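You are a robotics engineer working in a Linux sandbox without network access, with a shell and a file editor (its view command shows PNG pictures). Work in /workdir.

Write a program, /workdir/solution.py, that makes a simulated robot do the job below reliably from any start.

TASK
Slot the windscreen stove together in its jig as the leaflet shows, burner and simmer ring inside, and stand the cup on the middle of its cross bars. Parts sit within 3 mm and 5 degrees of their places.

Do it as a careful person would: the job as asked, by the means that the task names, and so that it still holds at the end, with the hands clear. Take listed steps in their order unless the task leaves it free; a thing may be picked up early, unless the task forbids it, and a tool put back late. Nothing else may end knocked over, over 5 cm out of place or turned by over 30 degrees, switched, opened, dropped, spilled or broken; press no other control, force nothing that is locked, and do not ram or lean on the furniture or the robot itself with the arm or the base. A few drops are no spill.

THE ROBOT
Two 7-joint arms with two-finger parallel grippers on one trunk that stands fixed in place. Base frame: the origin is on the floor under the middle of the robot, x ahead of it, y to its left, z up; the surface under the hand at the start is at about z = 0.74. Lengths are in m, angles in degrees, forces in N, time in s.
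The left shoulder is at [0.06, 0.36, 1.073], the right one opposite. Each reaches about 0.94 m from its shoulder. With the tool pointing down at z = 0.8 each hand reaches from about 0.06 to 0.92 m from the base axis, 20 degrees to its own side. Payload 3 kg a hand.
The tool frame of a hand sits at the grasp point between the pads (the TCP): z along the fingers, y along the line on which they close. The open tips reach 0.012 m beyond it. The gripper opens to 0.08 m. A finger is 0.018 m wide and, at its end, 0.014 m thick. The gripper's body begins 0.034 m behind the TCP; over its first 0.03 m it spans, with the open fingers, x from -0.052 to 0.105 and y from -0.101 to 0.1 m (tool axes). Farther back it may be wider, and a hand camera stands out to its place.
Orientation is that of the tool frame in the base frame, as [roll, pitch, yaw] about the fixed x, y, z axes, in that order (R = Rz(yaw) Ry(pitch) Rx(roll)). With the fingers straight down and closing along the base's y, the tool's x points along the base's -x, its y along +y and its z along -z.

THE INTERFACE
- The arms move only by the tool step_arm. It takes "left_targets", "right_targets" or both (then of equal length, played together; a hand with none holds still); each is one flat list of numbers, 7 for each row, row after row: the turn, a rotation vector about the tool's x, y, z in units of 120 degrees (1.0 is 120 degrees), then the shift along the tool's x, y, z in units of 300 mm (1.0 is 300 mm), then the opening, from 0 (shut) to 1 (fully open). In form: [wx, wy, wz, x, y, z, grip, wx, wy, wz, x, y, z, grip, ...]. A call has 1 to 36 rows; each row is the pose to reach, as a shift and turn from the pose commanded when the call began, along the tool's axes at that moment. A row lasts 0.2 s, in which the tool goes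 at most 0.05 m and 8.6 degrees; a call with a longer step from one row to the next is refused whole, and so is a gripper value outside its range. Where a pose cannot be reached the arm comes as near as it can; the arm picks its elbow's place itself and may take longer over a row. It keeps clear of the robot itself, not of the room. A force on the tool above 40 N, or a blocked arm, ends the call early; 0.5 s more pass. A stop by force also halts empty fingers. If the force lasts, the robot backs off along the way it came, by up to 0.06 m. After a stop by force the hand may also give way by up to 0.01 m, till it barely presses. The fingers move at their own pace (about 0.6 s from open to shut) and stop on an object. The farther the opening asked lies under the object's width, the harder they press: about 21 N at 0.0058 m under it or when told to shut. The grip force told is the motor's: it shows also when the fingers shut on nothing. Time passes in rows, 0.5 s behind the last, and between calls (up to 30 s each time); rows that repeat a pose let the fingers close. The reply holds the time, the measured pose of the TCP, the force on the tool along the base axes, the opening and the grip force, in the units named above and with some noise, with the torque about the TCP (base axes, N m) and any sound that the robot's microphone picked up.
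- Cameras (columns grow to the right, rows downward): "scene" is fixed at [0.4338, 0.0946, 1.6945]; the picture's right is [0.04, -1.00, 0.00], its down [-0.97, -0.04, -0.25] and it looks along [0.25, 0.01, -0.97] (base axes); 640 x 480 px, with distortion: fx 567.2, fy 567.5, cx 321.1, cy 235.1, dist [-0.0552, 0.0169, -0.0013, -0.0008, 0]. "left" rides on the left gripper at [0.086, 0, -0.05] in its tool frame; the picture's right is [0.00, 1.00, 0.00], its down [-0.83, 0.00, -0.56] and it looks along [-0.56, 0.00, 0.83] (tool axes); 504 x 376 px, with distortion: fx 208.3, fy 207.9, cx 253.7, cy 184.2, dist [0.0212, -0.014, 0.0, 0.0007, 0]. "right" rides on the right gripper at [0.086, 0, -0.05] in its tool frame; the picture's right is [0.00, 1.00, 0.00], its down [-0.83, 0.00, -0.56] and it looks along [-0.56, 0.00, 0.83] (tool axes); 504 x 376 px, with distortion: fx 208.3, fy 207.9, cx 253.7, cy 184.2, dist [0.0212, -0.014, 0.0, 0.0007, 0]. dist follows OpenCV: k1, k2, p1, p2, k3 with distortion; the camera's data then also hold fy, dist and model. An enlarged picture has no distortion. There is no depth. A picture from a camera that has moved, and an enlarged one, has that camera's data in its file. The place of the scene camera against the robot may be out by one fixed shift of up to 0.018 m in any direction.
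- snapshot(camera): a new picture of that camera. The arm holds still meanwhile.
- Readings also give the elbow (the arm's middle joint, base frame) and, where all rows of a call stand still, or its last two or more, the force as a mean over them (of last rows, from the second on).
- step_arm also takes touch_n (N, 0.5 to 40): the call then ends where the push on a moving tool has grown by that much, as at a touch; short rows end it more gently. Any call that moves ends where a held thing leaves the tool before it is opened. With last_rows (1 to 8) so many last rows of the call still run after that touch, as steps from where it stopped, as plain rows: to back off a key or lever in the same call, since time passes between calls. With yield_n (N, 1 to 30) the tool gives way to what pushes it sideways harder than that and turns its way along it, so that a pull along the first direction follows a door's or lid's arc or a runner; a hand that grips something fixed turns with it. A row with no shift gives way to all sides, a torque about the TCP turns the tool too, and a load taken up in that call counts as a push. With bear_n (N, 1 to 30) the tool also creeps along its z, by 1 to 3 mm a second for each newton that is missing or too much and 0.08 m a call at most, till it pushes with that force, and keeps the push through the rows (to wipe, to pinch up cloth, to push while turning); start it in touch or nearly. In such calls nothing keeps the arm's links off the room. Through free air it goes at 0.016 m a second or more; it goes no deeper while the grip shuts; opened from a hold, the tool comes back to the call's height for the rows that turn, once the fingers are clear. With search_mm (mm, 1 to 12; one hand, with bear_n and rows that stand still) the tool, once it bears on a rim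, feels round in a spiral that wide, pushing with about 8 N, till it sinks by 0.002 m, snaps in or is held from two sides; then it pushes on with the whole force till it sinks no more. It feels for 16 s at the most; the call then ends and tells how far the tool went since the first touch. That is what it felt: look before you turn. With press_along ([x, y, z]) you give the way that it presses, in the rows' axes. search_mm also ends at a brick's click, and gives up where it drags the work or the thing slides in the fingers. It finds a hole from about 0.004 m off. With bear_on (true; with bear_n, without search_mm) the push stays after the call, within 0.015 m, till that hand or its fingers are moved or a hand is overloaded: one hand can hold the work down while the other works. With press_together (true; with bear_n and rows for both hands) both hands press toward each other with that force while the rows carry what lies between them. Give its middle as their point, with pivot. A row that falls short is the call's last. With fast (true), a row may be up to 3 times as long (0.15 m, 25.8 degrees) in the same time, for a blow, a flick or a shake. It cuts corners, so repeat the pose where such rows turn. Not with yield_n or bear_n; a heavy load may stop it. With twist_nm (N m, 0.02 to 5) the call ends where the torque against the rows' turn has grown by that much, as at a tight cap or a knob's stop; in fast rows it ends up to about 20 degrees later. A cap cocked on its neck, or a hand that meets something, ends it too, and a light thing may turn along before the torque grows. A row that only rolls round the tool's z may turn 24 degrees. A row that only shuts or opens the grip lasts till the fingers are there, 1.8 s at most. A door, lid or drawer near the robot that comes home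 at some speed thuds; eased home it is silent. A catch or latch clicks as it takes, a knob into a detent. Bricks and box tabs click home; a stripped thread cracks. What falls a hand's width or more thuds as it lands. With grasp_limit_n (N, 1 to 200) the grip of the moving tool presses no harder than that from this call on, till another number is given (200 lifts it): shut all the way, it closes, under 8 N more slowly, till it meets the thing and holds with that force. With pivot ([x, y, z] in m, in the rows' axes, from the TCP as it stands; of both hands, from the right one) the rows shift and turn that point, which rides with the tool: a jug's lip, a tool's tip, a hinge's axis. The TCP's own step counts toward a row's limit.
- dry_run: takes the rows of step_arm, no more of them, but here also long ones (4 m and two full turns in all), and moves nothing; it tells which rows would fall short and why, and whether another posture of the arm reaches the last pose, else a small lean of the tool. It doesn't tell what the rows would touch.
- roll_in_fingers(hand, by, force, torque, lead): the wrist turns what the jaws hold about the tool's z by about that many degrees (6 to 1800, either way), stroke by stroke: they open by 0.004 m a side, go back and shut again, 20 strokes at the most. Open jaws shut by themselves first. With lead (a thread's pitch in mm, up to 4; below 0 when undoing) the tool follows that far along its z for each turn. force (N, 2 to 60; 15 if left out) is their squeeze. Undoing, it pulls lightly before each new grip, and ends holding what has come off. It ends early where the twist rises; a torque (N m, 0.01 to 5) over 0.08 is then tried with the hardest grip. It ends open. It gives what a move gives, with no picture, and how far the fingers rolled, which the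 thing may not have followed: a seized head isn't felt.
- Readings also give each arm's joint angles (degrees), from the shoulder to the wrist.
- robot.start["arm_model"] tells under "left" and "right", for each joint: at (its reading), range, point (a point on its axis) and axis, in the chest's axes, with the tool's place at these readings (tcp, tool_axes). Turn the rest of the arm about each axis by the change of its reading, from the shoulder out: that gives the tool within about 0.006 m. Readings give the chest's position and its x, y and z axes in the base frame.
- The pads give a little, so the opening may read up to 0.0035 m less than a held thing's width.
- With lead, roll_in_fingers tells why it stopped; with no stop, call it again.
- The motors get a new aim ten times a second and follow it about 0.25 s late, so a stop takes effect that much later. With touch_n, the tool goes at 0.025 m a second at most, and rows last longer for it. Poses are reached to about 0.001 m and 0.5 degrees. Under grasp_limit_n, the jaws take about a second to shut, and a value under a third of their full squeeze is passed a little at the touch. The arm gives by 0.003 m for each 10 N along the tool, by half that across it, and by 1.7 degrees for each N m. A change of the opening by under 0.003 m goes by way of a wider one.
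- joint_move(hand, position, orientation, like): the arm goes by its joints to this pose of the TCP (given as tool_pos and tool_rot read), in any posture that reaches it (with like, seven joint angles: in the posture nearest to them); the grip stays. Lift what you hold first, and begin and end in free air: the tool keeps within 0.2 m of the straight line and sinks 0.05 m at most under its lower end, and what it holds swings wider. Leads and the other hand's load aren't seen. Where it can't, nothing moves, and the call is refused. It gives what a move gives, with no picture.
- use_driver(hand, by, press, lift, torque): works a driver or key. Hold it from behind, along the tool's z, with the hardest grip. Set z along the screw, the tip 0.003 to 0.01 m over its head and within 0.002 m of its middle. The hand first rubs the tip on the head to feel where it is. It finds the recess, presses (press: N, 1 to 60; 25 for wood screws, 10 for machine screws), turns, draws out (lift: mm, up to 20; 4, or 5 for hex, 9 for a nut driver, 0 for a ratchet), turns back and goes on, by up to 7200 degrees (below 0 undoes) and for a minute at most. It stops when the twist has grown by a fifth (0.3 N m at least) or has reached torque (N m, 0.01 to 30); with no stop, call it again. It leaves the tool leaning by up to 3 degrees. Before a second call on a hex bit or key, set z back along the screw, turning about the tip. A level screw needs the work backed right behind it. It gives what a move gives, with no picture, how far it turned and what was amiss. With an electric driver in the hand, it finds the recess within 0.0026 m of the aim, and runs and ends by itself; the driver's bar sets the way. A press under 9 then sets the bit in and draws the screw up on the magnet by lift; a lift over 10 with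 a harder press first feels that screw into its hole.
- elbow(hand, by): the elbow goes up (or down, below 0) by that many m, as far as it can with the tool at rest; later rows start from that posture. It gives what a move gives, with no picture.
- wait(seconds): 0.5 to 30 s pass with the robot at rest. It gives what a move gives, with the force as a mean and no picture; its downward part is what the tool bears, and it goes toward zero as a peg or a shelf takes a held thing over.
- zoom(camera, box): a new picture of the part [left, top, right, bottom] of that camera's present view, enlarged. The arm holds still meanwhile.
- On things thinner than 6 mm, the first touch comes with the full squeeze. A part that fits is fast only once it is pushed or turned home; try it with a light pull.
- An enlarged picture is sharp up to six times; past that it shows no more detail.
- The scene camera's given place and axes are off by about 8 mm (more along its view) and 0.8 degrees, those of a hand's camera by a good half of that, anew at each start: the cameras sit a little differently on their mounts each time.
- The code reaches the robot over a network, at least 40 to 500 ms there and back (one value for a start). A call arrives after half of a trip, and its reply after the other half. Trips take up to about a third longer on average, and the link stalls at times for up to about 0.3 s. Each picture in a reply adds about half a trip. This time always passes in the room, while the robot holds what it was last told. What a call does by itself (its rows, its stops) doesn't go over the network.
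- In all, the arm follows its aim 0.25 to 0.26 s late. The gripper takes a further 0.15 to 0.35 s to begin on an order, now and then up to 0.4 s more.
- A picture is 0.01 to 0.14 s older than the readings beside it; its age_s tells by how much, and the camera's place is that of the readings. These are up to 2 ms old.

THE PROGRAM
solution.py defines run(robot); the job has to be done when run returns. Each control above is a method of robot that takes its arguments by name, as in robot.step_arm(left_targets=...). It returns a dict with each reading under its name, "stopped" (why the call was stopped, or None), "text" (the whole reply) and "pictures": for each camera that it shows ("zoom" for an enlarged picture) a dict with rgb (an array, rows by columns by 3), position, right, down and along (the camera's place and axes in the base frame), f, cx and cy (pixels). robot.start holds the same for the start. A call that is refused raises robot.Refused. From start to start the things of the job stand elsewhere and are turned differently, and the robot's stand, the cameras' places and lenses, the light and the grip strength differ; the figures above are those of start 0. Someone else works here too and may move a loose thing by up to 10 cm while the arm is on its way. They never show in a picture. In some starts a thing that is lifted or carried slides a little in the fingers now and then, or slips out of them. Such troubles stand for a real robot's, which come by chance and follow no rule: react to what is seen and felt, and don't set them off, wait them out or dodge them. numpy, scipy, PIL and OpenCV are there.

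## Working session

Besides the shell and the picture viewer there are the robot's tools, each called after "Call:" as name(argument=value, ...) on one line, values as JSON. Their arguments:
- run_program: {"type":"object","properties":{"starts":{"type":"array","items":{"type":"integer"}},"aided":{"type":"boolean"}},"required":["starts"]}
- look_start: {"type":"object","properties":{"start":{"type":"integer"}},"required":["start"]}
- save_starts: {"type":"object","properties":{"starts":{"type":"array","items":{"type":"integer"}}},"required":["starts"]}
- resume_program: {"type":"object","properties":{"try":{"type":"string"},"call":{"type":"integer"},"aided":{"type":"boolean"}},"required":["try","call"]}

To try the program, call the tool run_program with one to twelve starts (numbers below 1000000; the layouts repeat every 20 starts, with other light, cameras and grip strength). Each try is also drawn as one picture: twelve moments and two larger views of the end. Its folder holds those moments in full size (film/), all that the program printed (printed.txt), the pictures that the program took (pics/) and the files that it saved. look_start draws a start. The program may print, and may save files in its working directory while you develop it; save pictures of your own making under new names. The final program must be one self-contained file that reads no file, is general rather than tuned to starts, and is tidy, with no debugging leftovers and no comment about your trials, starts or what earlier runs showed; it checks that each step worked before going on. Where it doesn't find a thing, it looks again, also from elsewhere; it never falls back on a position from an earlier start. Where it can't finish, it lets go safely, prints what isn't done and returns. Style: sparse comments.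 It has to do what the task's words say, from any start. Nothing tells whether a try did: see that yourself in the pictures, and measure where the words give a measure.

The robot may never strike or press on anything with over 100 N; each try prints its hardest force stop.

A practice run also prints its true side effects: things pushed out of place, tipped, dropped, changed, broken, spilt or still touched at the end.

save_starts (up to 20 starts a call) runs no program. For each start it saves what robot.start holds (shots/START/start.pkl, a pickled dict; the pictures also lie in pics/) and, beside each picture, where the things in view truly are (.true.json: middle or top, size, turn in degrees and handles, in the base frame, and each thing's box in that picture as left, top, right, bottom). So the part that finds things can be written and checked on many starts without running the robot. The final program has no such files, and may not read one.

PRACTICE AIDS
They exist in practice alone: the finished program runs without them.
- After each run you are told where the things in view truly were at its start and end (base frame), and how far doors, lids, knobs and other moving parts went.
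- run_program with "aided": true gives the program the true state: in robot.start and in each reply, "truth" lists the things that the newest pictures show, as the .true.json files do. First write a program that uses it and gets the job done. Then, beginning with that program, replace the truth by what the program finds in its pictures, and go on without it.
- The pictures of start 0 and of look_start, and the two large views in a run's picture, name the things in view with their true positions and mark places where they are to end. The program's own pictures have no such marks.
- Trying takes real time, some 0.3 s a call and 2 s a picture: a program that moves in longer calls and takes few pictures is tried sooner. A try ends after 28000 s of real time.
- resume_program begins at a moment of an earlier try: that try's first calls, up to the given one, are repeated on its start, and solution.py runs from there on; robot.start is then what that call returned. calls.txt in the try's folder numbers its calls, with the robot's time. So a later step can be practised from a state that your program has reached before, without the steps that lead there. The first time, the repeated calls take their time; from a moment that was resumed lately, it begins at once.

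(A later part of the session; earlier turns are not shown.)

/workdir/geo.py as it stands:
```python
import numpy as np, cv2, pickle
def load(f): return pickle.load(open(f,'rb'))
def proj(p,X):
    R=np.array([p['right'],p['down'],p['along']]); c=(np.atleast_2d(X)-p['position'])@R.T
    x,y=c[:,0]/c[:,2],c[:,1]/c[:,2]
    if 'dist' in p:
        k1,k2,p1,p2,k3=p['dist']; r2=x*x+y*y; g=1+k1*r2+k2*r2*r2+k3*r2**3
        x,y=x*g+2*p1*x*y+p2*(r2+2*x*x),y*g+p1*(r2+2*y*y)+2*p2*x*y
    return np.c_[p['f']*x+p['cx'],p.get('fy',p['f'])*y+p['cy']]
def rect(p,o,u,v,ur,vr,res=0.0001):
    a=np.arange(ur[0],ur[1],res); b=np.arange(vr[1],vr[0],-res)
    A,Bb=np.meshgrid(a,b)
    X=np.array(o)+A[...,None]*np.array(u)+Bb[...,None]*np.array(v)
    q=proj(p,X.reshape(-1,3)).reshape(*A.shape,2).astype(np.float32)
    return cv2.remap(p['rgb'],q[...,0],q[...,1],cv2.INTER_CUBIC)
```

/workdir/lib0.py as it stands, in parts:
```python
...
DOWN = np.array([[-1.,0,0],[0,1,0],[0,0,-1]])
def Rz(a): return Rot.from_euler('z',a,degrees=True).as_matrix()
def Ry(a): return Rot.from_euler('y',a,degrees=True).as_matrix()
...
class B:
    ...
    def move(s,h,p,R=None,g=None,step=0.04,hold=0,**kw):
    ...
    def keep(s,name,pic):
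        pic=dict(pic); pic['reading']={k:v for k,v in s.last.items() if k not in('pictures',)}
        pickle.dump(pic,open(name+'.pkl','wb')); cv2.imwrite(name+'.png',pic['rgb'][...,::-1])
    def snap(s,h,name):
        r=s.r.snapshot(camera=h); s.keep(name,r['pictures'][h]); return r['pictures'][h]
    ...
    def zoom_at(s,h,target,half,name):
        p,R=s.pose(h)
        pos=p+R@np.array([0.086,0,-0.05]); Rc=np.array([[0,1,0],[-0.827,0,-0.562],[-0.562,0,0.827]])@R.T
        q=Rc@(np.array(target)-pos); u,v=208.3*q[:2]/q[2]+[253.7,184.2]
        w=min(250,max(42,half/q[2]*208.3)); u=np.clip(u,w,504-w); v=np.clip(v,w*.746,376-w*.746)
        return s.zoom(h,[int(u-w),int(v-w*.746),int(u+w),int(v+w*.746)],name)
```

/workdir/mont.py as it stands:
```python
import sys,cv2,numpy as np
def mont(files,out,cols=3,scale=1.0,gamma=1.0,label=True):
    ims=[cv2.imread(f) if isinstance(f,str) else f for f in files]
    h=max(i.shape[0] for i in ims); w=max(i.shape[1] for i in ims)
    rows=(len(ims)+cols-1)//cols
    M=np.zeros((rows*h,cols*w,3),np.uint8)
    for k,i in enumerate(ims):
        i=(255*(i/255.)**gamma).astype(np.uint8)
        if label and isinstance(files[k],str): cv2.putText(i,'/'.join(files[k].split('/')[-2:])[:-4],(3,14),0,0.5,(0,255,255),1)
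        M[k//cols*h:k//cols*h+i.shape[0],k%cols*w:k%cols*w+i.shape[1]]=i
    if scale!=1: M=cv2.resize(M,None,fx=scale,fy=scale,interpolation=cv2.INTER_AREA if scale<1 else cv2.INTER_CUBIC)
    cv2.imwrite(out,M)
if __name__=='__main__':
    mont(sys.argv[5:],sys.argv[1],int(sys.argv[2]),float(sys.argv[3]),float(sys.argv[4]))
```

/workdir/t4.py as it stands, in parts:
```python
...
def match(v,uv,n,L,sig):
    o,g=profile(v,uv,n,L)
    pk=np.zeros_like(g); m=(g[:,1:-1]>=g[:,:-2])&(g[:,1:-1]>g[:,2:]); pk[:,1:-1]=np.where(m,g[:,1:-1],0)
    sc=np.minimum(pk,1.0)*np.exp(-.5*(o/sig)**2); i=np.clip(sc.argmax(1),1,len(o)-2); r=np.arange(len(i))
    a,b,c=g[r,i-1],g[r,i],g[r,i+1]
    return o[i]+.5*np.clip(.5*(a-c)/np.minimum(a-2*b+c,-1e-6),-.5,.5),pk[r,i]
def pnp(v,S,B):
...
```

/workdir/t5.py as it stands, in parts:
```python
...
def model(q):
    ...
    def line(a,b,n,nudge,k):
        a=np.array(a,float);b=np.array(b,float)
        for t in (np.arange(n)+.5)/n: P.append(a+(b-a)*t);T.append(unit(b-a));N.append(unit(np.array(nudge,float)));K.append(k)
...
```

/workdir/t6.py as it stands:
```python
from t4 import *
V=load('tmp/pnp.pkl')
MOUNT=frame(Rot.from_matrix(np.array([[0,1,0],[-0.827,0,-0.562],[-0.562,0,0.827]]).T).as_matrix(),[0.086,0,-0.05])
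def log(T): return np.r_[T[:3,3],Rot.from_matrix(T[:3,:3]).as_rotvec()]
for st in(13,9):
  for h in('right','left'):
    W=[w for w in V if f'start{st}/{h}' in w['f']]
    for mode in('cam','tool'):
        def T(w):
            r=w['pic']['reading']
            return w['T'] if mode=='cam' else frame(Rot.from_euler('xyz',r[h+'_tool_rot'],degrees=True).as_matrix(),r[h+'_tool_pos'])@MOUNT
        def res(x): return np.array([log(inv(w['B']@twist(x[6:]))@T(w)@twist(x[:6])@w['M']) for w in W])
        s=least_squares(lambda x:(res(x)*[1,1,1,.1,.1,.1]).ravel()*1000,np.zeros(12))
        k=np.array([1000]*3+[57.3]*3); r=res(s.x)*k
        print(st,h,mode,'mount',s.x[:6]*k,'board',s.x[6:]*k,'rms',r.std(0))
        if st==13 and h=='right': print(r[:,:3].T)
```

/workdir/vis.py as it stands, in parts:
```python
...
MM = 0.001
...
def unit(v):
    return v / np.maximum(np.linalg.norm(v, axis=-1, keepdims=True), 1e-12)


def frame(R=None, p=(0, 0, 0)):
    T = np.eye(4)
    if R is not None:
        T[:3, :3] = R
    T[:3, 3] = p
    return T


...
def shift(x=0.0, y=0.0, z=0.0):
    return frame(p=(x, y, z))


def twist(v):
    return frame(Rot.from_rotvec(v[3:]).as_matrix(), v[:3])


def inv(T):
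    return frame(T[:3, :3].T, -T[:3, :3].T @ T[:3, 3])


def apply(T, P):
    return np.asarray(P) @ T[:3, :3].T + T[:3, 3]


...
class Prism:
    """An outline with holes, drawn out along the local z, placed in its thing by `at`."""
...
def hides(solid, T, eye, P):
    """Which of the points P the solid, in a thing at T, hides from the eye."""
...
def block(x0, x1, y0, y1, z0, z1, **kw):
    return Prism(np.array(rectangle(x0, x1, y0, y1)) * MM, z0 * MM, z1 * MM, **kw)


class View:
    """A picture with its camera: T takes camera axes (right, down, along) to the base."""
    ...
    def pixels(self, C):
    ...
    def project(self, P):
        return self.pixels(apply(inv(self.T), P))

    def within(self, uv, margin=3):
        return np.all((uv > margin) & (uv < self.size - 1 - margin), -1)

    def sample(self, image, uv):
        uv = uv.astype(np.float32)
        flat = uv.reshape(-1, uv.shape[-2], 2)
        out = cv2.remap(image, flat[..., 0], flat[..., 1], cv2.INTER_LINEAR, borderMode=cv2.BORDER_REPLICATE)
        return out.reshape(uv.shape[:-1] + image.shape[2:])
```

View /workdir/tmp/a.png

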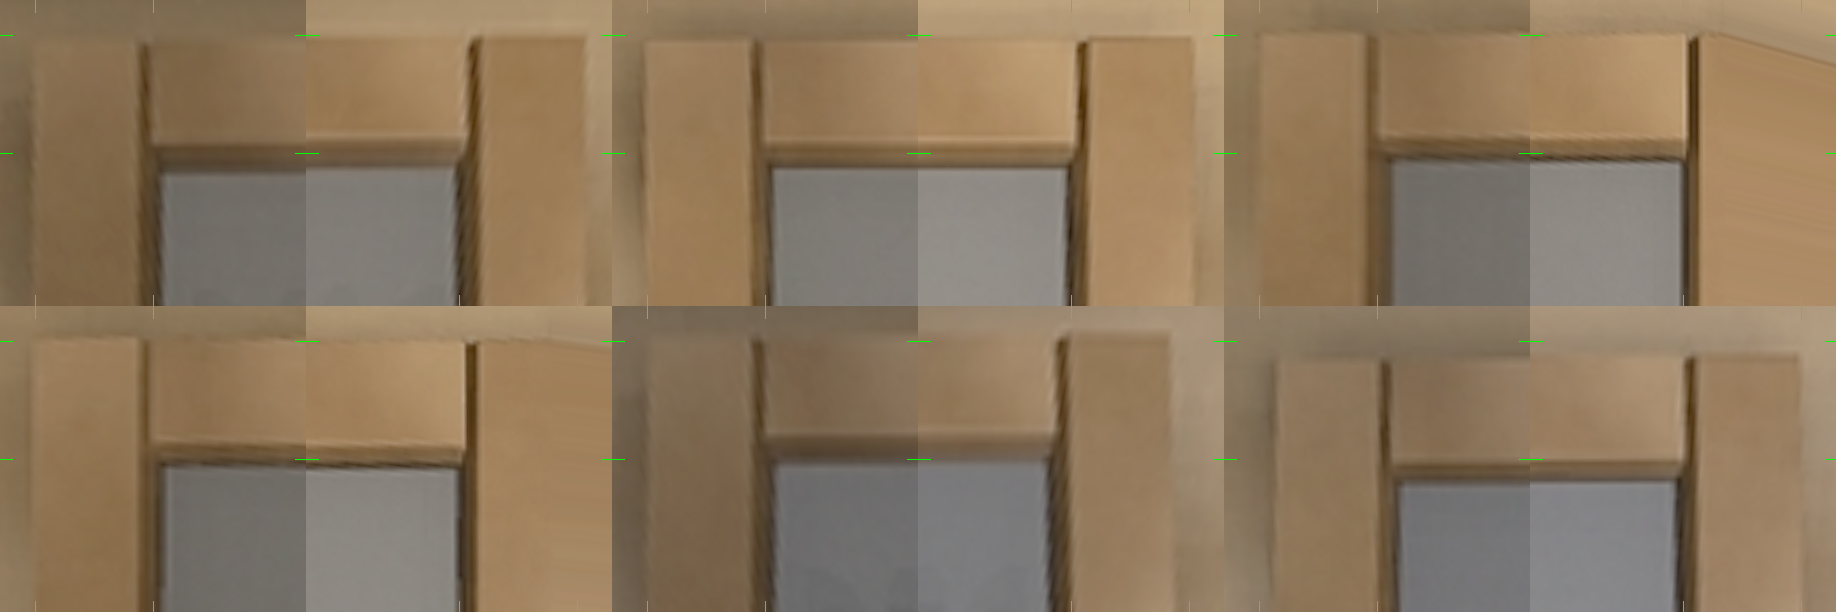

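```bash
cd /workdir && cat >> vis.py <<'EOF'

    def profiles(self, uv, normal, reach):
        """Edge strength across each point, every half pixel from -reach to reach."""
        across = uv[:, None] + normal[:, None] * np.arange(-reach - 1, reach + 1.1, 0.5)[:, None]
        side = normal[:, None, ::-1] * [1, -1]
        a, b, c = (self.sample(self.image, across + side * k) for k in (-2, 0, 2))
        mean = (a + b + c) / 3
        strength = np.linalg.norm(mean[:, 4:] - mean[:, :-4], axis=2)
        return np.maximum(strength - 0.4 * np.linalg.norm(a - c, axis=2)[:, 2:-2], 0)


class Tube:
    """A round solid about the local z; sizes in mm."""

    def __init__(self, r0, r1, z0, z1, weight=1.0, rims=(0, 1)):
        self.at = np.eye(4)
        self.r0, self.r1, self.weight, self.rims = r0 * MM, r1 * MM, weight, rims
        self.lo, self.hi = np.array([-r1, -r1, z0]) * MM, np.array([r1, r1, z1]) * MM

    def edges(self, eye):
        a = np.linspace(0, 2 * np.pi, 72, endpoint=False)
        out = np.c_[np.cos(a), np.sin(a), 0 * a]
        rows = []
        for r, sign in ((self.r1, 1), (self.r0, -1))[:1 + (self.r0 > 0)]:
            for end in self.rims:
                P = out * r + Z * (self.lo, self.hi)[end][2]
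                n = Z * (2 * end - 1)
                ray = unit(eye - P)
                f1, f2 = np.sum(ray * out, 1) * sign, ray @ n
                ok = np.maximum(f1, f2) > 0.02
                rows.append((P[ok], np.cross(Z, out)[ok], unit(out * sign + n)[ok],
                             np.where(np.minimum(f1, f2) < 0.02, 1.0, 0.5)[ok]))
        far = np.hypot(*eye[:2])
        z = np.arange(self.lo[2] + MM, self.hi[2], 2 * MM)
        if far > self.r1 * 1.05:
            for sign in (-1, 1):
                b = np.arctan2(eye[1], eye[0]) + sign * np.arccos(self.r1 / far)
                n = np.tile([np.cos(b), np.sin(b), 0], (len(z), 1))
                rows.append((n * self.r1 + z[:, None] * Z, 0 * n + Z, n, np.ones(len(z))))
        P, T, N, W = (np.concatenate(part) for part in zip(*rows))
        return P, T, N, W * self.weight

    def inside(self, P):
        r = np.hypot(P[..., 0], P[..., 1])
        return (r >= self.r0) & (r <= self.r1)


class Fit:
    """The pose of a model that best lays its edges on those in the views.

    The pose is searched as about @ twist(x) @ inv(about) @ start, with x of spread `sigma`
    (mm and degrees). `others` are (solids, pose) pairs that may hide the model.
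    """
    FULL, FAINT = 0.9, 0.2

    def __init__(self, views, solids, start, sigma, about=None, others=(), search=True):
        self.views, self.solids, self.others = views, solids, list(others)
        self.about = start if about is None else about
        self.rest = inv(self.about) @ start
        self.sigma = np.array(sigma, float) * ([MM] * 3 + [np.pi / 180] * 3)
        self.x = np.zeros(6)
        self.score, self.seen, self.information = 0.0, 0, np.eye(6)
        if self.choose_points() < 20:
            return
        if search:
            self.anneal(1.0)
            if self.choose_points() < 20:
                return
            self.anneal(0.25)
        for reach in (3, 2, 1.5, 1.5):
            self.refine(reach)

    @property
    def T(self):
        return self.pose(self.x)

    @property
    def spread(self):
        """How well each of the six is known, in mm and degrees."""
        return np.sqrt(np.diag(np.linalg.inv(self.information))) * self.sigma / ([MM] * 3 + [np.pi / 180] * 3)

    def pose(self, x):
        return self.about @ twist(x * self.sigma) @ self.rest

    def choose_points(self):
        T, self.points = self.T, []
        for view in self.views:
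            eye = view.T[:3, 3]
            P, D, N, W = (np.concatenate(part) for part in
                          zip(*(s.edges(apply(inv(T), eye)) for s in self.solids)))
            world = apply(T, P + N * 0.2 * MM)
            ok = (W > 0) & view.within(view.project(world)) & ((world - eye) @ view.T[:3, 2] > 0.02)
            for solids, pose in [(self.solids, T)] + self.others:
                for solid in solids:
                    ok[ok] = ~hides(solid, pose, eye, world[ok])
            # Edges seen end-on crowd their points into a few pixels.
            ray = unit(world - eye)
            W = W * np.minimum(1, 1.5 * np.linalg.norm(np.cross(D @ T[:3, :3].T, ray), axis=1))
            if ok.any():
                self.points.append((view, P[ok], D[ok], W[ok]))
        self.seen = sum(len(p[1]) for p in self.points)
        return self.seen

    def linearise(self):
        T = self.T
        moved = [self.pose(self.x + e * 1e-3) for e in np.eye(6)]
        for view, P, D, W in self.points:
            uv = view.project(apply(T, P))
            normal = unit(view.project(apply(T, P + D * 1e-4)) - uv)[:, ::-1] * [1, -1]
            J = np.stack([np.sum((view.project(apply(M, P)) - uv) * normal, 1) * 1e3 for M in moved], 1)
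            yield view, uv, normal, J, W * view.within(uv)

    def anneal(self, width):
        terms = list(self.linearise())
        J, W = (np.concatenate([t[i] for t in terms]) for i in (3, 4))
        typical = np.sqrt(np.mean(np.sum(J * J, 1))) * width
        reach = int(np.clip(3.5 * typical, 6, 110))
        G = np.concatenate([view.profiles(uv, normal, reach) for view, uv, normal, _, _ in terms])
        G = np.minimum(G / self.FULL, 1).astype(np.float32)
        G -= 0.7 * cv2.blur(G, (41, 1))
        rng = np.random.default_rng(0)
        some = rng.permutation(len(J))[:500]
        J, G = J[some].astype(np.float32), G[some] * (W[some] / W[some].sum())[:, None].astype(np.float32)
        rows = np.arange(len(J)) * G.shape[1]
        metric = J.T @ J / len(J)
        pool = rng.normal(size=(2500, 6)) * width * 1.2
        pool[0] = 0
        for blur in np.geomspace(max(typical / 5, 1.0), 0.5, 9):
            soft = cv2.GaussianBlur(G, (0, 0), 2 * blur, sigmaY=0.01)
            soft[:, [0, -1]] = 0
            index = np.clip((pool.astype(np.float32) @ J.T + reach) * 2 + 0.5, 0, G.shape[1] - 1).astype(np.int32)
            value = soft.ravel()[index + rows].sum(1)
            value *= np.exp(-0.006 * np.sum((pool + self.x) ** 2, 1))
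            best = pool[np.argsort(-value)[:40]]
            step = np.linalg.cholesky(np.linalg.inv(metric / (0.7 * blur) ** 2 + np.eye(6) / (0.5 * width) ** 2))
            jumps = rng.normal(size=(1200, 6)) @ step.T * rng.choice([0.4, 1, 2], (1200, 1))
            pool = np.r_[best, np.repeat(best, 30, 0) + jumps]
        self.x = self.x + best[0]

    def refine(self, reach):
        H, g, hits, total = np.eye(6), -self.x, 0.0, 1e-9
        self.marks = []
        for view, uv, normal, J, W in self.linearise():
            G = view.profiles(uv, normal, 4)
            offsets = np.arange(-4, 4.1, 0.5)
            peak = G[:, 1:-1] * (G[:, 1:-1] >= G[:, :-2]) * (G[:, 1:-1] > G[:, 2:])
            i = 1 + np.argmax(np.minimum(peak, self.FULL) * np.exp(-(offsets[1:-1] / reach) ** 2), 1)
            k = np.arange(len(i))
            a, b, c = G[k, i - 1], G[k, i], G[k, i + 1]
            d = offsets[i] + 0.5 * np.clip(0.5 * (a - c) / np.minimum(a - 2 * b + c, -1e-6), -0.5, 0.5)
            strength = peak[k, i - 1]
            w = W * np.minimum(strength / self.FULL, 1) * (strength > self.FAINT) / (1 + (3 * d / reach) ** 2)
            # Errors along an edge go together, so a point counts as a tenth of a measurement.
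            w = w * 0.1 / 0.5 ** 2
            H, g = H + J.T @ (J * w[:, None]), g + J.T @ (w * d)
            good = (np.abs(d) < 1.2) & (strength > self.FAINT)
            hits, total = hits + np.sum(W * good), total + W.sum()
            self.marks.append((view, uv, good, d, w, normal))
        self.x = self.x + np.linalg.solve(H, g)
        self.information, self.score = H, hits / total
EOF
cat > dev.py <<'EOF'
import pickle,glob,sys,cv2,numpy as np
from mont import mont
np.set_printoptions(precision=2,suppress=True,linewidth=170)
def load(f): return pickle.load(open(f,'rb'))
def draw(fit,k=2):
    ims=[]
    for m in getattr(fit,'marks',[]):
        v,uv,good=m[:3]
        im=cv2.resize(v.rgb[...,::-1],None,fx=k,fy=k,interpolation=cv2.INTER_CUBIC)
        im=(255*(im/255.)**0.75).astype(np.uint8)
        for p,g in zip(uv,good): cv2.circle(im,tuple(np.round((p*k+(k-1)/2)*16).astype(int)),14,(0,255,0) if g else (0,0,255),-1,cv2.LINE_AA,4)
        cv2.putText(im,f'{fit.score:.2f}',(3,16),0,0.6,(0,255,255),2)
        ims.append(im)
    return ims
EOF
cat > t8.py <<'EOF'
from vis import *
from dev import *
import t5,time
from t4 import match
YZX=frame(np.array([Y,Z,X]).T)
def jig(ji=61,jo=71,jh=4,rh=17,ro=4.2,ri=2.7,rl=30,sr=25.5,so=27.8,sh=5,fl=60,ry=46):
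    S=[]
    for s in(-1,1):
        S+=[block(-jo,jo,*sorted((s*ji,s*jo)),0,jh,weight=.5),block(*sorted((s*ji,s*jo)),-60,60,0,jh,weight=.5)]
        for t in(-1,1):
            o=np.array([(1.2,2),(ro,2),(ro,rh),(ri,rh),(1.2,rh-2.5)])*[t,1]+[s*ry,0]
            S.append(Prism(o*MM,-rl*MM,rl*MM,at=YZX))
    return S+[Tube(sr,so,2,sh,rims=(1,)),block(-fl,fl,-fl,fl,0,2),block(-140,140,-260,260,-12,0.3,weight=0)]
if __name__=='__main__':
    S=jig(); V=[]; t0=time.time()
    for st,B in((13,shift(.645,-.01,.752)),(9,shift(.645,.04,.752))):
        for f in sorted(glob.glob(f'runs/006_start{st}/*t[01]?.pkl')):
            pic=load(f); v=View(pic); F=Fit([v],S,B,[4,4,4,1.2,1.2,1.2]); V.append(dict(f=f,v=v,M=inv(v.T)@F.T,B=B,pic=pic,s=F.score))
    print(time.time()-t0,np.array([w['s'] for w in V]))
    q=np.array([61,71,4,17,4.2,2.7,30,25.5,27.8,5,60.])
    for it,L in enumerate((3,3,2,2,2,2,1.5,1.5,1.5,1.5,1.5,1.5)):
        S=jig(*q); P,T,N,K=t5.model(q); dP=np.stack([(t5.model(q+e*.01)[0]-P)/.01 for e in np.eye(len(q))],-1)
        H=np.eye(len(q))*1e-3; g=np.zeros(len(q)); keep=[]; D=[]
        for w_ in V:
            v,M=w_['v'],w_['M']; eye=inv(M)[:3,3]; ok=np.ones(len(P),bool)
            for s in S: ok&=~hides(s,np.eye(4),eye,P+N*.25*MM)
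            pix=lambda M,P:v.pixels(apply(M,P))
            uv=pix(M,P); n=unit(pix(M,P+T*1e-4)-uv)[:,::-1]*[1,-1]; d,s=match(v,uv,n,max(L,2),L/1.5)
            w=ok*v.within(uv)*np.minimum(s,1)*(s>.15)/(1+(d/(L/2))**2)
            A=np.stack([np.sum((pix(M@twist(e*1e-6),P)-uv)*n,1)/1e-6 for e in np.eye(6)],1)
            C=np.stack([np.sum((pix(M,P+dP[...,j]*.01)-uv)*n,1)/.01 for j in range(len(q))],1)
            Ai=np.linalg.inv(A.T@(A*w[:,None])); AC=A.T@(C*w[:,None]); Ad=A.T@(w*d)
            H+=C.T@(C*w[:,None])-AC.T@Ai@AC; g+=C.T@(w*d)-AC.T@Ai@Ad; keep.append((Ai,AC,Ad)); D.append(np.c_[K,d,s][w>0])
        dq=np.linalg.solve(H,g); q=q+dq
        for w_,(Ai,AC,Ad) in zip(V,keep): w_['M']=w_['M']@twist(Ai@(Ad-AC@dq))
        D=np.concatenate(D)
        if it%3==2: print(dict(zip(t5.names,q.round(2).tolist())),np.array([np.median(abs(D[D[:,0]==k,1])) for k in range(9)]))
    pickle.dump([{k:w[k] for k in('f','M','B','pic')}|{'T':w['v'].T} for w in V],open('tmp/pnp.pkl','wb'))
EOF
python3 t8.py; python3 t6.py
```

```text
5.688397169113159 [0.85 0.81 0.79 0.85 0.86 0.85 0.83 0.84 0.86 0.84 0.84 0.81 0.85 0.86 0.86 0.79 0.81 0.79 0.83 0.85 0.87 0.8  0.82 0.83 0.81 0.85 0.83 0.84 0.86 0.81 0.8  0.8  0.78
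 0.83 0.81 0.83 0.84 0.83 0.8  0.82 0.89 0.83 0.84 0.83 0.85 0.76 0.81 0.75 0.86 0.76 0.75 0.77 0.78 0.8  0.77 0.82 0.79 0.8  0.85 0.75]
{'ji': 61.33, 'jo': 70.3, 'jh': 3.38, 'rh': 16.28, 'ro': 4.15, 'ri': 2.63, 'rl': 29.98, 'sr': 25.73, 'so': 27.75, 'sh': 5.18, 'fl': 59.88} [0.2  0.33 0.17 0.13 0.13 0.34 0.38 0.33 0.55]
{'ji': 61.36, 'jo': 70.31, 'jh': 3.18, 'rh': 16.17, 'ro': 4.15, 'ri': 2.63, 'rl': 29.97, 'sr': 25.72, 'so': 27.7, 'sh': 5.22, 'fl': 59.84} [0.1  0.16 0.13 0.12 0.12 0.3  0.29 0.36 0.49]
{'ji': 61.36, 'jo': 70.31, 'jh': 3.16, 'rh': 16.15, 'ro': 4.15, 'ri': 2.63, 'rl': 29.98, 'sr': 25.71, 'so': 27.67, 'sh': 5.2, 'fl': 59.82} [0.1  0.16 0.13 0.11 0.12 0.3  0.27 0.35 0.47]
{'ji': 61.36, 'jo': 70.31, 'jh': 3.15, 'rh': 16.14, 'ro': 4.15, 'ri': 2.63, 'rl': 29.98, 'sr': 25.71, 'so': 27.65, 'sh': 5.2, 'fl': 59.82} [0.1  0.16 0.13 0.11 0.12 0.3  0.27 0.35 0.46]
13 right cam mount [-0.68  3.09  0.92 -0.25 -0.23 -0.13] board [-0.97  0.12  0.8   0.02 -0.06 -0.2 ] rms [0.24 0.12 0.15 0.07 0.17 0.02]
[[ 0.11 -0.05 -0.65 -0.27  0.13  0.32 -0.07  0.19 -0.27  0.3   0.    0.11  0.07 -0.01  0.1 ]
 [-0.13  0.06  0.16 -0.05  0.12 -0.26  0.15 -0.07  0.1  -0.2   0.01  0.06 -0.03 -0.06  0.11]
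 [ 0.04  0.14  0.09 -0.13  0.14 -0.02  0.13  0.04  0.06 -0.2   0.12 -0.24  0.1  -0.37  0.09]]
13 right tool mount [-0.56  3.22  0.32 -0.26 -0.28 -0.04] board [-0.07 -0.01  0.19  0.03 -0.01 -0.29] rms [0.2  0.16 0.16 0.08 0.16 0.05]
[[ 0.11  0.06 -0.53 -0.32  0.11 -0.02  0.18 -0.02 -0.02  0.4   0.07 -0.01 -0.01 -0.04  0.04]
 [ 0.11  0.04 -0.3  -0.24  0.17 -0.13  0.24  0.21 -0.01 -0.27  0.01  0.03  0.12 -0.02  0.03]
 [ 0.17 -0.04  0.11 -0.06  0.11 -0.05  0.16  0.13  0.09  0.06 -0.2  -0.29 -0.07 -0.31  0.2 ]]
13 left cam mount [ 4.21 -2.11  3.87 -0.22  0.16 -0.13] board [ 0.94  0.3   0.75  0.05 -0.05  0.04] rms [0.16 0.12 0.15 0.03 0.1  0.01]
13 left tool mount [ 4.19 -2.1   3.51 -0.25  0.17 -0.16] board [-0.   -0.02  0.76  0.04 -0.02  0.09] rms [0.13 0.1  0.13 0.04 0.09 0.04]
9 right cam mount [ 2.25 -1.55  1.54  0.11 -0.04 -0.48] board [-1.08 -0.1   1.43  0.06  0.07 -0.06] rms [0.12 0.1  0.11 0.04 0.11 0.02]
9 right tool mount [ 2.37 -1.41  1.07  0.11 -0.13 -0.4 ] board [-0.07  0.24  0.9   0.03  0.04 -0.11] rms [0.16 0.11 0.19 0.03 0.1  0.03]
9 left cam mount [ 2.3  -3.27 -3.93 -0.04 -0.33  0.03] board [ 0.29  0.89 -0.22  0.07  0.03  0.01] rms [0.18 0.11 0.11 0.05 0.14 0.02]
9 left tool mount [ 2.17 -3.04 -4.45 -0.07 -0.28 -0.01] board [-0.01  0.23  0.16  0.05 -0.02  0.12] rms [0.21 0.11 0.17 0.04 0.13 0.04]
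```

```bash
cd /workdir && cat lib0.py > solution.py; cat >> solution.py <<'EOF'
def run(robot):
    b=B(robot)
    T={t['name']:np.array(t['centre']) for t in robot.start['truth']}
    c=np.array([0.645,-0.01,0.755])
    def look(h,eye,target,name,half,off=18):
        eye=np.array(eye); d=target-eye; d/=np.linalg.norm(d)
        yaw=np.degrees(np.arctan2(d[1],d[0])); pitch=np.degrees(np.arccos(-d[2]))-34+off
        R=Rz(yaw)@Ry(-pitch)@DOWN
        b.move(h,eye-R@np.array([0.086,0,-0.05]),R,hold=2)
        b.zoom_at(h,target,half,name)
    b.move('left',[0.5,0.4,1.05],DOWN)
    for k in range(2):
        look('right',c+[-0.1,-0.05,0.22] if k else c+[-0.05,-0.02,0.2],c+[0,0,0],f'cal{k}',0.1)
    bu=np.array([0.478,0.018,0.755]); cu=np.array([0.541,-0.186,0.783]); ri=np.array([0.699,0.298,0.746])
    look('right',bu+[-0.02,-0.02,0.2],bu,'bu0',0.04)
    look('right',bu+[-0.1,-0.14,0.15],bu,'bu1',0.04)
    look('right',cu+[-0.02,-0.02,0.2],cu,'cu0',0.055)
    look('right',cu+[-0.14,-0.12,0.13],cu,'cu1',0.065)
    b.move('right',[0.5,-0.3,1.0],DOWN)
    look('left',ri+[-0.02,0.02,0.2],ri,'ri0',0.04)
    look('left',ri+[-0.15,0.08,0.15],ri,'ri1',0.04)
    p=np.array([0.55,0.15,1.0])
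    b.move('left',p,DOWN)
    look('right',p+[0,-0.45,0.04],p+[-0.001,0,0.04],'h0',0.16,off=0)
    b.move('left',p,Rz(-90)@DOWN,hold=2)
    b.zoom_at('right',p+[0,0,0.04],0.16,'h1')
    b.zoom_at('right',p+[0,0,0.01],0.07,'h2')
    b.move('left',p,Rz(-90)@DOWN,g=0,hold=5)
    b.zoom_at('right',p+[0,0,0.01],0.07,'h3')
    b.snap('left','closed')
EOF
```

```text
(no output)
```

Call:
run_program(starts=[13], aided=true)

```text
start 13: the program ran to its end; ended at 41 s after 27 calls; force stops 0; side effects: none; picture: runs/007_start13/film.png
truly, at the start (base frame, m): blue jet burner middle [0.478, 0.018, 0.755], turned 46.0 degrees; brass simmer ring middle [0.699, 0.298, 0.746], turned 113.0 degrees; silver side wall middle [0.705, 0.111, 0.784], turned 0.0 degrees; silver side wall middle [0.705, 0.161, 0.784], turned 0.0 degrees; black end wall middle [0.705, 0.209, 0.784], turned 0.0 degrees; black end wall middle [0.705, -0.131, 0.784], turned 0.0 degrees; brass cross bar middle [0.705, -0.18, 0.764], turned 0.0 degrees; red cross bar middle [0.705, -0.23, 0.764], turned 0.0 degrees; orange banded cup middle [0.541, -0.186, 0.783], turned 89.0 degrees; stove floor plate middle [0.645, -0.01, 0.76], turned -90.0 degrees; slot stove project board middle [0.645, -0.01, 0.752], turned -90.0 degrees; red lead middle [0.584, 0.41, 0.743]; red plug middle [0.702, 0.38, 0.746], turned -90.0 degrees
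truly, at the end (base frame, m): blue jet burner middle [0.478, 0.018, 0.755], turned 46.0 degrees; brass simmer ring middle [0.699, 0.298, 0.746], turned 113.0 degrees; silver side wall middle [0.705, 0.111, 0.784], turned 0.0 degrees; silver side wall middle [0.705, 0.161, 0.784], turned 0.0 degrees; black end wall middle [0.705, 0.209, 0.784], turned 0.0 degrees; black end wall middle [0.705, -0.131, 0.784], turned 0.0 degrees; brass cross bar middle [0.705, -0.18, 0.764], turned 0.0 degrees; red cross bar middle [0.705, -0.23, 0.764], turned 0.0 degrees; orange banded cup middle [0.541, -0.186, 0.783], turned 89.0 degrees; stove floor plate middle [0.645, -0.01, 0.76], turned -90.0 degrees; slot stove project board middle [0.645, -0.01, 0.752], turned -90.0 degrees; red lead middle [0.584, 0.41, 0.743]; red plug middle [0.702, 0.38, 0.746], turned -90.0 degrees; red plug middle [0.702, 0.44, 0.746], turned -90.0 degrees; windscreen stove leaflet middle [0.911, -0.012, 0.873], turned -91.0 degrees
```

```bash
cd /workdir && cat > t9.py <<'EOF'
from vis import *
from dev import *
d='runs/007_start13/'
ims=[]
for n,ax in(('h0',0),('h1',1),('h2',1),('h3',1)):
    pic=load(d+n+'.pkl'); v=View(pic); r=pic['reading']
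    v.T=v.T@twist(np.array([2,0,0,0,0,0])*0)
    Tl=frame(Rot.from_euler('xyz',r['left_tool_rot'],degrees=True).as_matrix(),r['left_tool_pos'])
    MOUNT=frame(Rot.from_matrix(np.array([[0,1,0],[-0.827,0,-0.562],[-0.562,0,0.827]]).T).as_matrix(),[0.086,0,-0.05])
    v.T=frame(Rot.from_euler('xyz',r['right_tool_rot'],degrees=True).as_matrix(),r['right_tool_pos'])@MOUNT@twist(np.r_[np.array([-.56,3.22,.32])*MM,np.radians([-.26,-.28,-.04])])
    h=150 if n in('h0','h1') else 70; res=h/450
    A,B=np.meshgrid(np.arange(-h,h,res),np.arange(-h*1.0,h*0.3,res))
    P=np.zeros(A.shape+(3,)); P[...,ax]=A; P[...,2]=B
    im=v.sample(v.rgb,v.project(apply(Tl,P*MM)))[...,::-1].copy()
    st=20 if h>100 else 10
    for a in range(-h//st*st,h,st):
        x=int((a+h)/res); cv2.line(im,(x,0),(x,im.shape[0]),(0,200,200),1) if a%(st*5)==0 else cv2.line(im,(x,0),(x,10),(0,200,200),1); cv2.putText(im,str(a),(x+2,20),0,.4,(0,0,255))
        y=int((a+h)/res); cv2.line(im,(0,y),(im.shape[1] if a==0 else 10,y),(0,200,200),1); cv2.putText(im,str(a),(12,y+4),0,.4,(0,0,255))
    ims.append(im)
mont(ims,'tmp/a.png',2,1,0.8)
mont([d+n+'.png' for n in 'bu0 bu1 cu0 cu1 ri0 ri1 closed'.split()],'tmp/b.png',4,0.9,0.8)
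EOF
python3 t9.py
```

```text
(no output)
```

View /workdir/tmp/a.png

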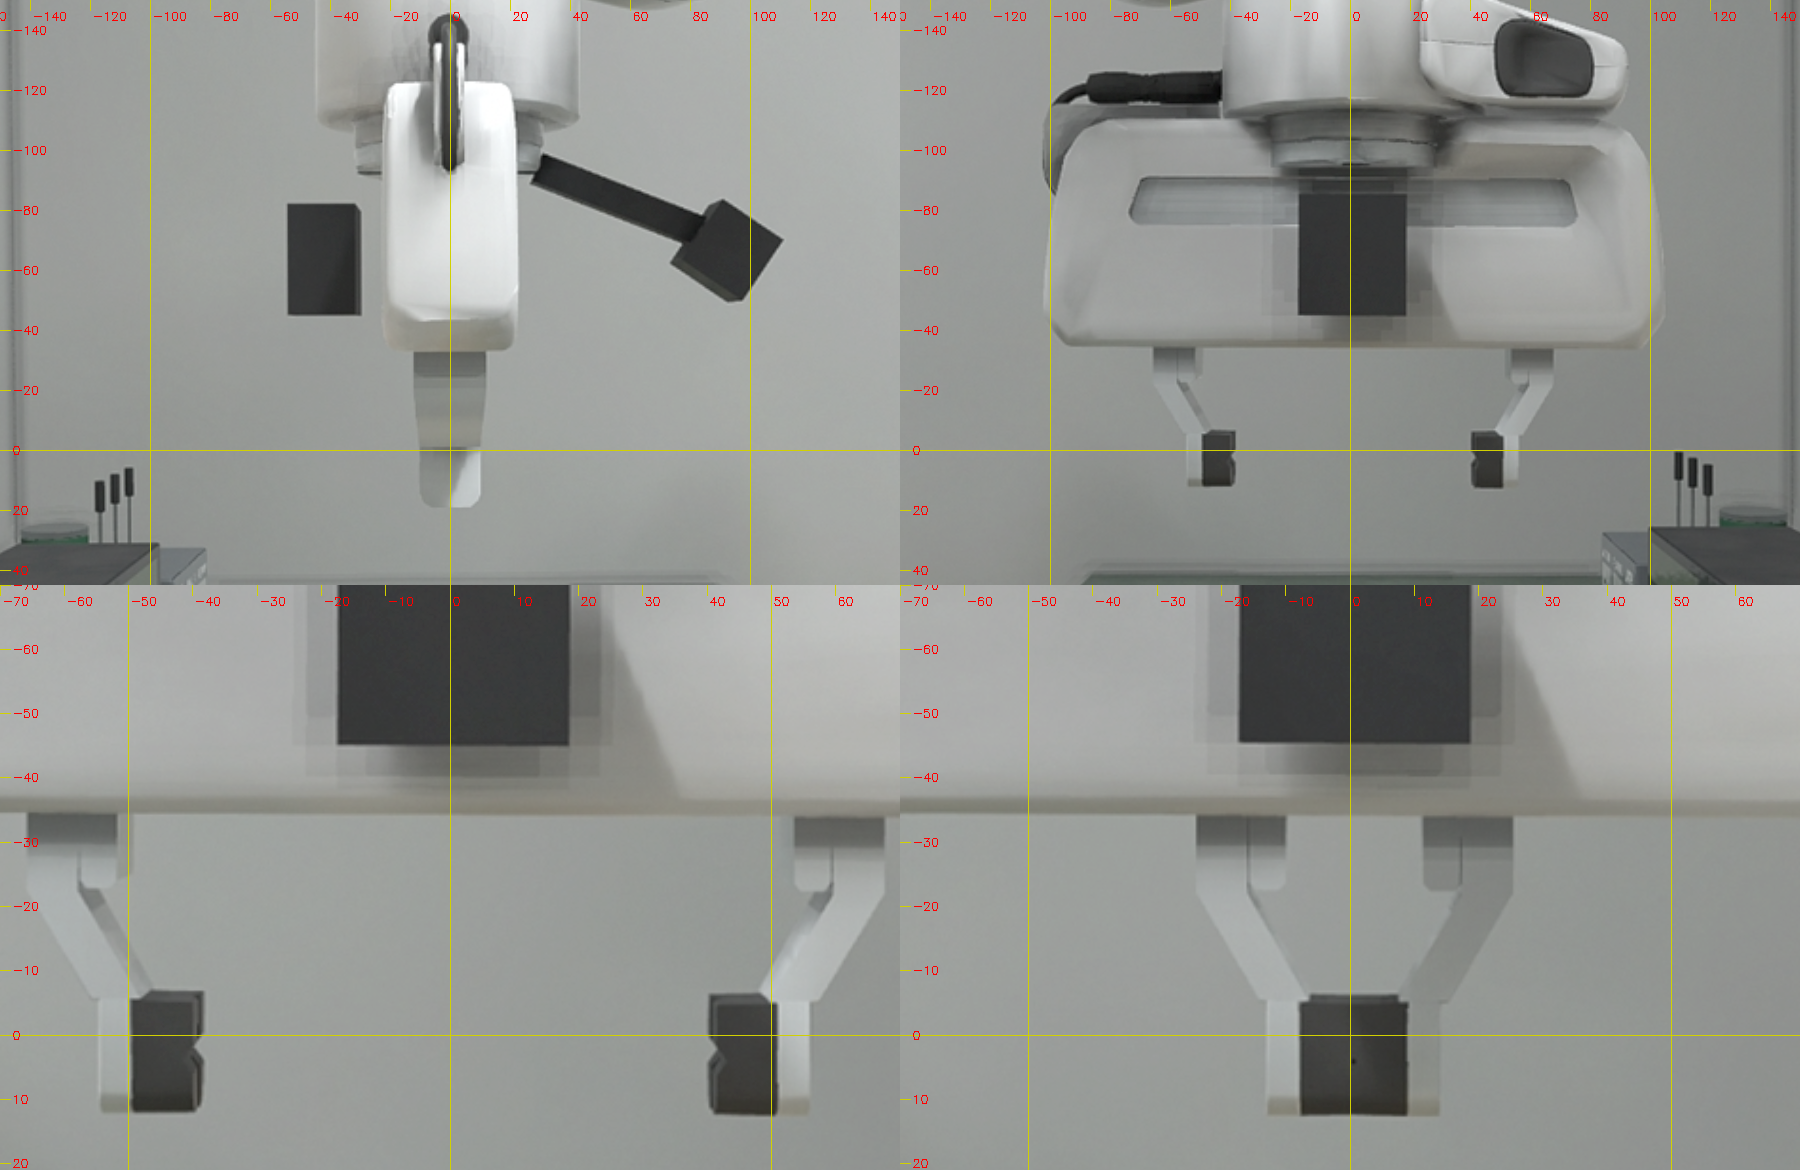

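View /workdir/tmp/b.png

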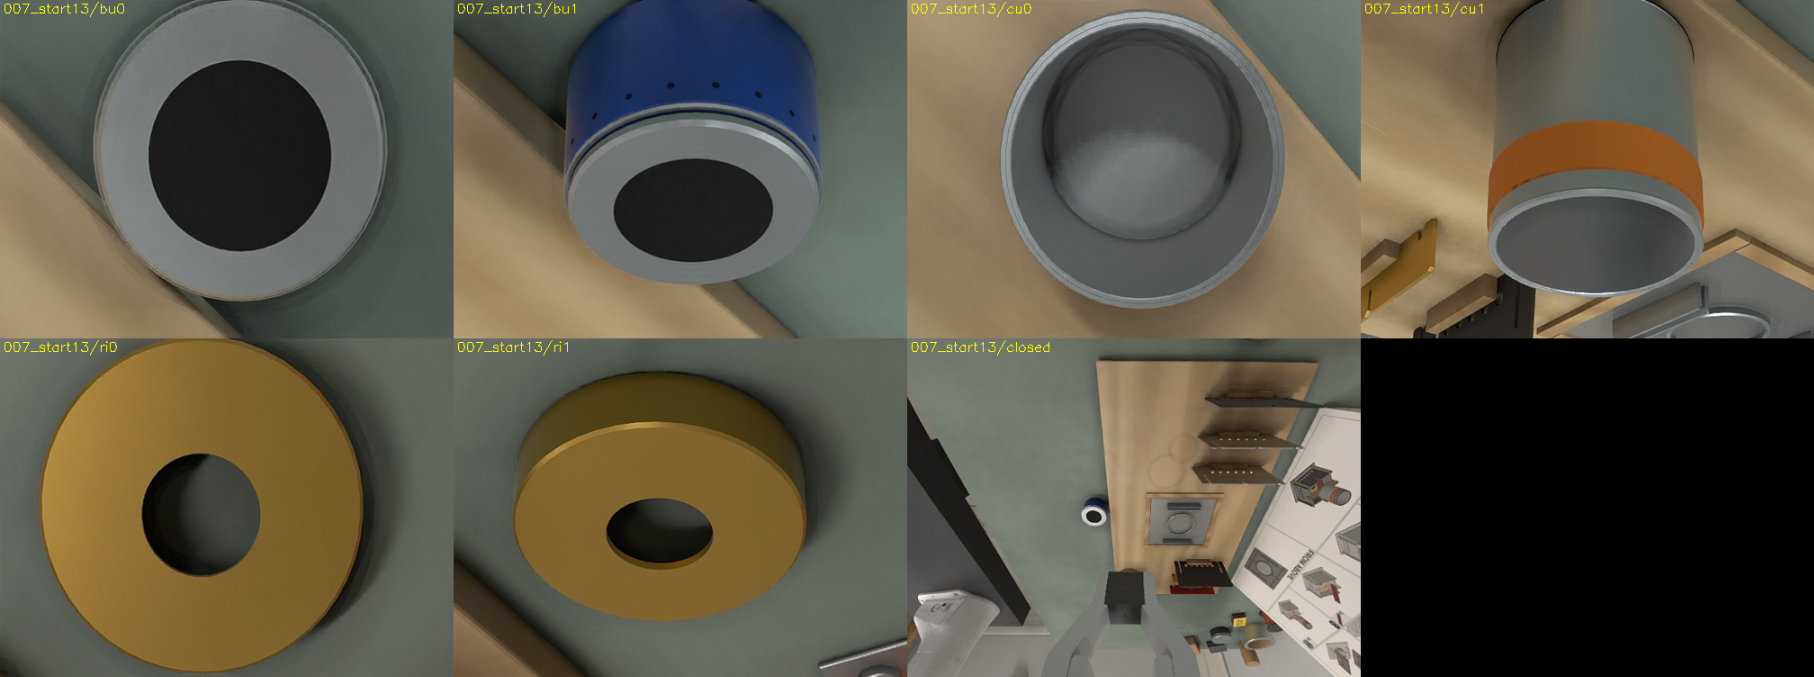

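```bash
cd /workdir && cat > t10.py <<'EOF'
from vis import *
from dev import *
from scipy.optimize import least_squares
MOUNT=frame(Rot.from_matrix(np.array([[0,1,0],[-0.827,0,-0.562],[-0.562,0,0.827]]).T).as_matrix(),[0.086,0,-0.05])
CAL={'right':[-.56,3.22,.32-.6,-.26,-.28,-.04],'left':[4.19,-2.1,3.51-.3,-.25,.17,-.16]}
def view(f,h):
    pic=load(f); v=View(pic); r=pic['reading']; c=np.array(CAL[h])
    v.T=frame(Rot.from_euler('xyz',r[h+'_tool_rot'],degrees=True).as_matrix(),r[h+'_tool_pos'])@MOUNT@twist(np.r_[c[:3]*MM,np.radians(c[3:])]); return v
d='runs/007_start13/'; ims=[]
for n,h,p,S,H,R in(('bu','right',(.478,.018,.74),[Tube(15,24,0,30)],30,24),('ri','left',(.699,.298,.74),[Tube(10,27,10,12),Tube(25,27,0,12)],12,27),('cu','right',(.541,-.186,.752),[Tube(27.5,30,0,62),Tube(29,30.2,43,55)],62,30)):
    V=[view(d+n+k+'.pkl',h) for k in '01']
    F=Fit(V,S,shift(*p),[1,1,.5,.2,.2,.01]); print(n,F.T[:3,3]*1000,F.score); ims+=draw(F,1)
    a=np.linspace(0,2*np.pi,90); r=np.arange(5,33,.05)
    P=np.stack([r[:,None]*np.cos(a),r[:,None]*np.sin(a),0*r[:,None]*a+H],-1)*MM
    pr=V[0].sample(V[0].image,V[0].project(apply(F.T,P))); g=np.linalg.norm(pr[6:]-pr[:-6],axis=2).mean(1)
    print(' radii',[(round(r[i+3],2),round(float(g[i]),2)) for i in range(1,len(g)-1) if g[i]>g[i-1] and g[i]>g[i+1] and g[i]>.2])
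    e=apply(inv(F.T),V[1].T[:3,3]); b=np.arctan2(e[1],e[0])+np.linspace(-.3,.3,30); z=np.arange(-3,H+3,.05)
    P=np.stack([R*np.cos(b)+0*z[:,None],R*np.sin(b)+0*z[:,None],z[:,None]+0*b],-1)*MM
    pr=V[1].sample(V[1].image,V[1].project(apply(F.T,P))); g=np.linalg.norm(pr[8:]-pr[:-8],axis=2).mean(1)
    print(' heights',[(round(z[i+4],2),round(float(g[i]),2)) for i in range(1,len(g)-1) if g[i]>g[i-1] and g[i]>g[i+1] and g[i]>.2])
    t=np.cross(Z,unit(e*[1,1,0]))
    for zz in(H*.3,H*.6,H*.8):
        r=np.arange(-34,34,.05); pr=V[1].sample(V[1].image,V[1].project(apply(F.T,(r[:,None,None]*t+Z*(zz+np.linspace(-1,1,5))[:,None])*MM))); g=np.linalg.norm(pr[6:]-pr[:-6],axis=2).mean(1)
        print(' sil',zz,[round(r[i+3]*np.sqrt(1-(R*MM/np.hypot(*e[:2]))**2),2) for i in range(1,len(g)-1) if g[i]>g[i-1] and g[i]>g[i+1] and g[i]>.4 and abs(r[i])>20])
EOF
python3 t10.py | sed 's/np.float64//g'
python3 - <<'EOF'
import json,glob,collections
D=collections.defaultdict(list)
for i in range(20):
    T={}
    for f in glob.glob(f'/workdir/shots/{i}/pics/*.true.json'):
        for t in json.load(open(f))['things']: T[(t['name'],tuple(t['centre']))]=t
    b=[t for t in T.values() if 'floor' in t['name']][0]['centre']
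    for t in T.values():
        if not any(k in t['name'] for k in('cup','burner','ring')): D[t['name'],str(t.get('size'))].append((round(t['centre'][0]-b[0],3),round(t['centre'][1]-b[1],3),t['centre'][2],t.get('yaw')))
for k,v in D.items(): print(k,sorted(set(v))[:14])
EOF
```

```text
bu [477.48  18.06 739.94] 0.48432432141780307
 radii [((14.95), 7.41), ((22.65), 0.58), ((23.55), 2.12), ((24.0), 1.41), ((24.4), 1.1), ((25.6), 0.28), ((26.25), 0.26), ((26.6), 0.26)]
 heights [((21.45), 0.54), ((22.55), 0.51), ((26.15), 4.54), ((27.1), 3.82), ((27.6), 4.14), ((28.3), 5.48), ((29.75), 2.99), ((31.4), 1.32)]
 sil 9.0 [(-23.71), (24.41), (24.95), (25.45), (25.84), (26.34), (27.38), (28.22)]
 sil 18.0 [(-24.06), (-23.71), (-23.17), (-22.72), (-22.08), (-21.83), (-21.68), (-21.39), (-21.09), (-20.79), (-20.05), (20.99), (21.19), (21.88), (22.13), (22.38), (22.58), (22.77), (23.02), (23.62), (23.96), (24.11), (24.46), (24.95), (26.34), (26.68), (27.23), (28.22)]
 sil 24.0 [(-23.66), (-23.27), (-22.82), (22.72), (23.71), (24.56), (24.95)]
ri [699.18 297.87 739.83] 0.555560773637919
 radii [((7.0), 0.21), ((7.1), 0.22), ((7.6), 0.33), ((8.0), 0.27), ((8.15), 0.27), ((10.15), 3.84), ((26.9), 2.85), ((28.2), 0.24), ((28.3), 0.24), ((29.6), 0.26)]
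 heights [((-1.85), 0.27), ((-0.35), 3.19), ((0.2), 1.58), ((1.0), 0.44), ((10.9), 4.92), ((12.15), 1.53)]
 sil 3.5999999999999996 [(-29.91), (-27.54), (-27.15), (-27.05), (-26.41), (25.86), (26.6)]
 sil 7.199999999999999 [(-30.8), (-29.71), (-27.59), (-26.85), (26.36), (26.95)]
 sil 9.600000000000001 [(-30.7), (-30.6), (-29.61), (-29.47), (-29.22), (-27.39), (-26.85), (26.41), (26.85)]
cu [ 541.25 -186.27  751.17] 0.558609209745025
 radii [((13.65), 0.28), ((14.2), 0.24), ((14.3), 0.24), ((14.65), 0.27), ((15.4), 0.21), ((15.6), 0.2), ((23.7), 0.22), ((26.7), 1.12), ((27.6), 1.48), ((28.4), 0.63), ((28.85), 0.99), ((29.1), 1.03), ((29.5), 1.29)]
 heights [((42.75), 2.11), ((56.45), 2.29), ((61.15), 0.85), ((61.7), 3.02), ((62.85), 0.29), ((63.8), 3.96)]
 sil 18.599999999999998 []
 sil 37.199999999999996 [(-29.9), (29.26), (29.41)]
 sil 49.6 [(-30.1), (-28.62), (-21.37), (-21.27), (-20.63), (-20.48), (-20.33), (-19.94), (-19.64), (20.18), (20.33), (20.72), (21.07), (28.08), (28.27), (29.61)]
('silver side wall', '[0.114, 0.002, 0.064]') [(0.06, 0.121, 0.784, 0.0), (0.06, 0.171, 0.784, 0.0)]
('black end wall', '[0.114, 0.002, 0.064]') [(0.06, -0.121, 0.784, 0.0), (0.06, 0.219, 0.784, 0.0)]
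('brass cross bar', '[0.114, 0.002, 0.024]') [(0.06, -0.17, 0.764, 0.0)]
('red cross bar', '[0.114, 0.002, 0.024]') [(0.06, -0.22, 0.764, 0.0)]
('red lead', 'None') [(-0.061, 0.42, 0.743, None)]
('stove floor plate', '[0.12, 0.12, 0.017]') [(0.0, 0.0, 0.76, -90.0)]
('slot stove project board', '[0.52, 0.28, 0.024]') [(0.0, 0.0, 0.752, -90.0)]
('red plug', '[0.013, 0.013, 0.046]') [(0.057, 0.39, 0.746, -90.0), (0.057, 0.45, 0.746, -90.0)]
('grey lead', 'None') [(-0.061, 0.56, 0.742, None)]
('grey plug', '[0.017, 0.01, 0.045]') [(0.056, 0.53, 0.745, -90.0)]
('windscreen stove leaflet', '[0.42, 0.193, 0.265]') [(0.268, -0.044, 0.873, -90.0), (0.276, 0.022, 0.873, -89.0)]
```

Call:
save_starts(starts=[20,21,22,23,24,25,26,27,28,29,30,31,32,33,34,35,36,37,38,39])

```text
shots/20: start.pkl, pics/000_scene.true.json, pics/000_right.true.json, pics/000_left.true.json
shots/21: start.pkl, pics/000_scene.true.json, pics/000_right.true.json, pics/000_left.true.json
shots/22: start.pkl, pics/000_scene.true.json, pics/000_right.true.json, pics/000_left.true.json
shots/23: start.pkl, pics/000_scene.true.json, pics/000_right.true.json, pics/000_left.true.json
shots/24: start.pkl, pics/000_scene.true.json, pics/000_right.true.json, pics/000_left.true.json
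shots/25: start.pkl, pics/000_scene.true.json, pics/000_right.true.json, pics/000_left.true.json
shots/26: start.pkl, pics/000_scene.true.json, pics/000_right.true.json, pics/000_left.true.json
shots/27: start.pkl, pics/000_scene.true.json, pics/000_right.true.json, pics/000_left.true.json
shots/28: start.pkl, pics/000_scene.true.json, pics/000_right.true.json, pics/000_left.true.json
shots/29: start.pkl, pics/000_scene.true.json, pics/000_right.true.json, pics/000_left.true.json
shots/30: start.pkl, pics/000_scene.true.json, pics/000_right.true.json, pics/000_left.true.json
shots/31: start.pkl, pics/000_scene.true.json, pics/000_right.true.json, pics/000_left.true.json
shots/32: start.pkl, pics/000_scene.true.json, pics/000_right.true.json, pics/000_left.true.json
shots/33: start.pkl, pics/000_scene.true.json, pics/000_right.true.json, pics/000_left.true.json
shots/34: start.pkl, pics/000_scene.true.json, pics/000_right.true.json, pics/000_left.true.json
shots/35: start.pkl, pics/000_scene.true.json, pics/000_right.true.json, pics/000_left.true.json
shots/36: start.pkl, pics/000_scene.true.json, pics/000_right.true.json, pics/000_left.true.json
shots/37: start.pkl, pics/000_scene.true.json, pics/000_right.true.json, pics/000_left.true.json
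shots/38: start.pkl, pics/000_scene.true.json, pics/000_right.true.json, pics/000_left.true.json
shots/39: start.pkl, pics/000_scene.true.json, pics/000_right.true.json, pics/000_left.true.json
```

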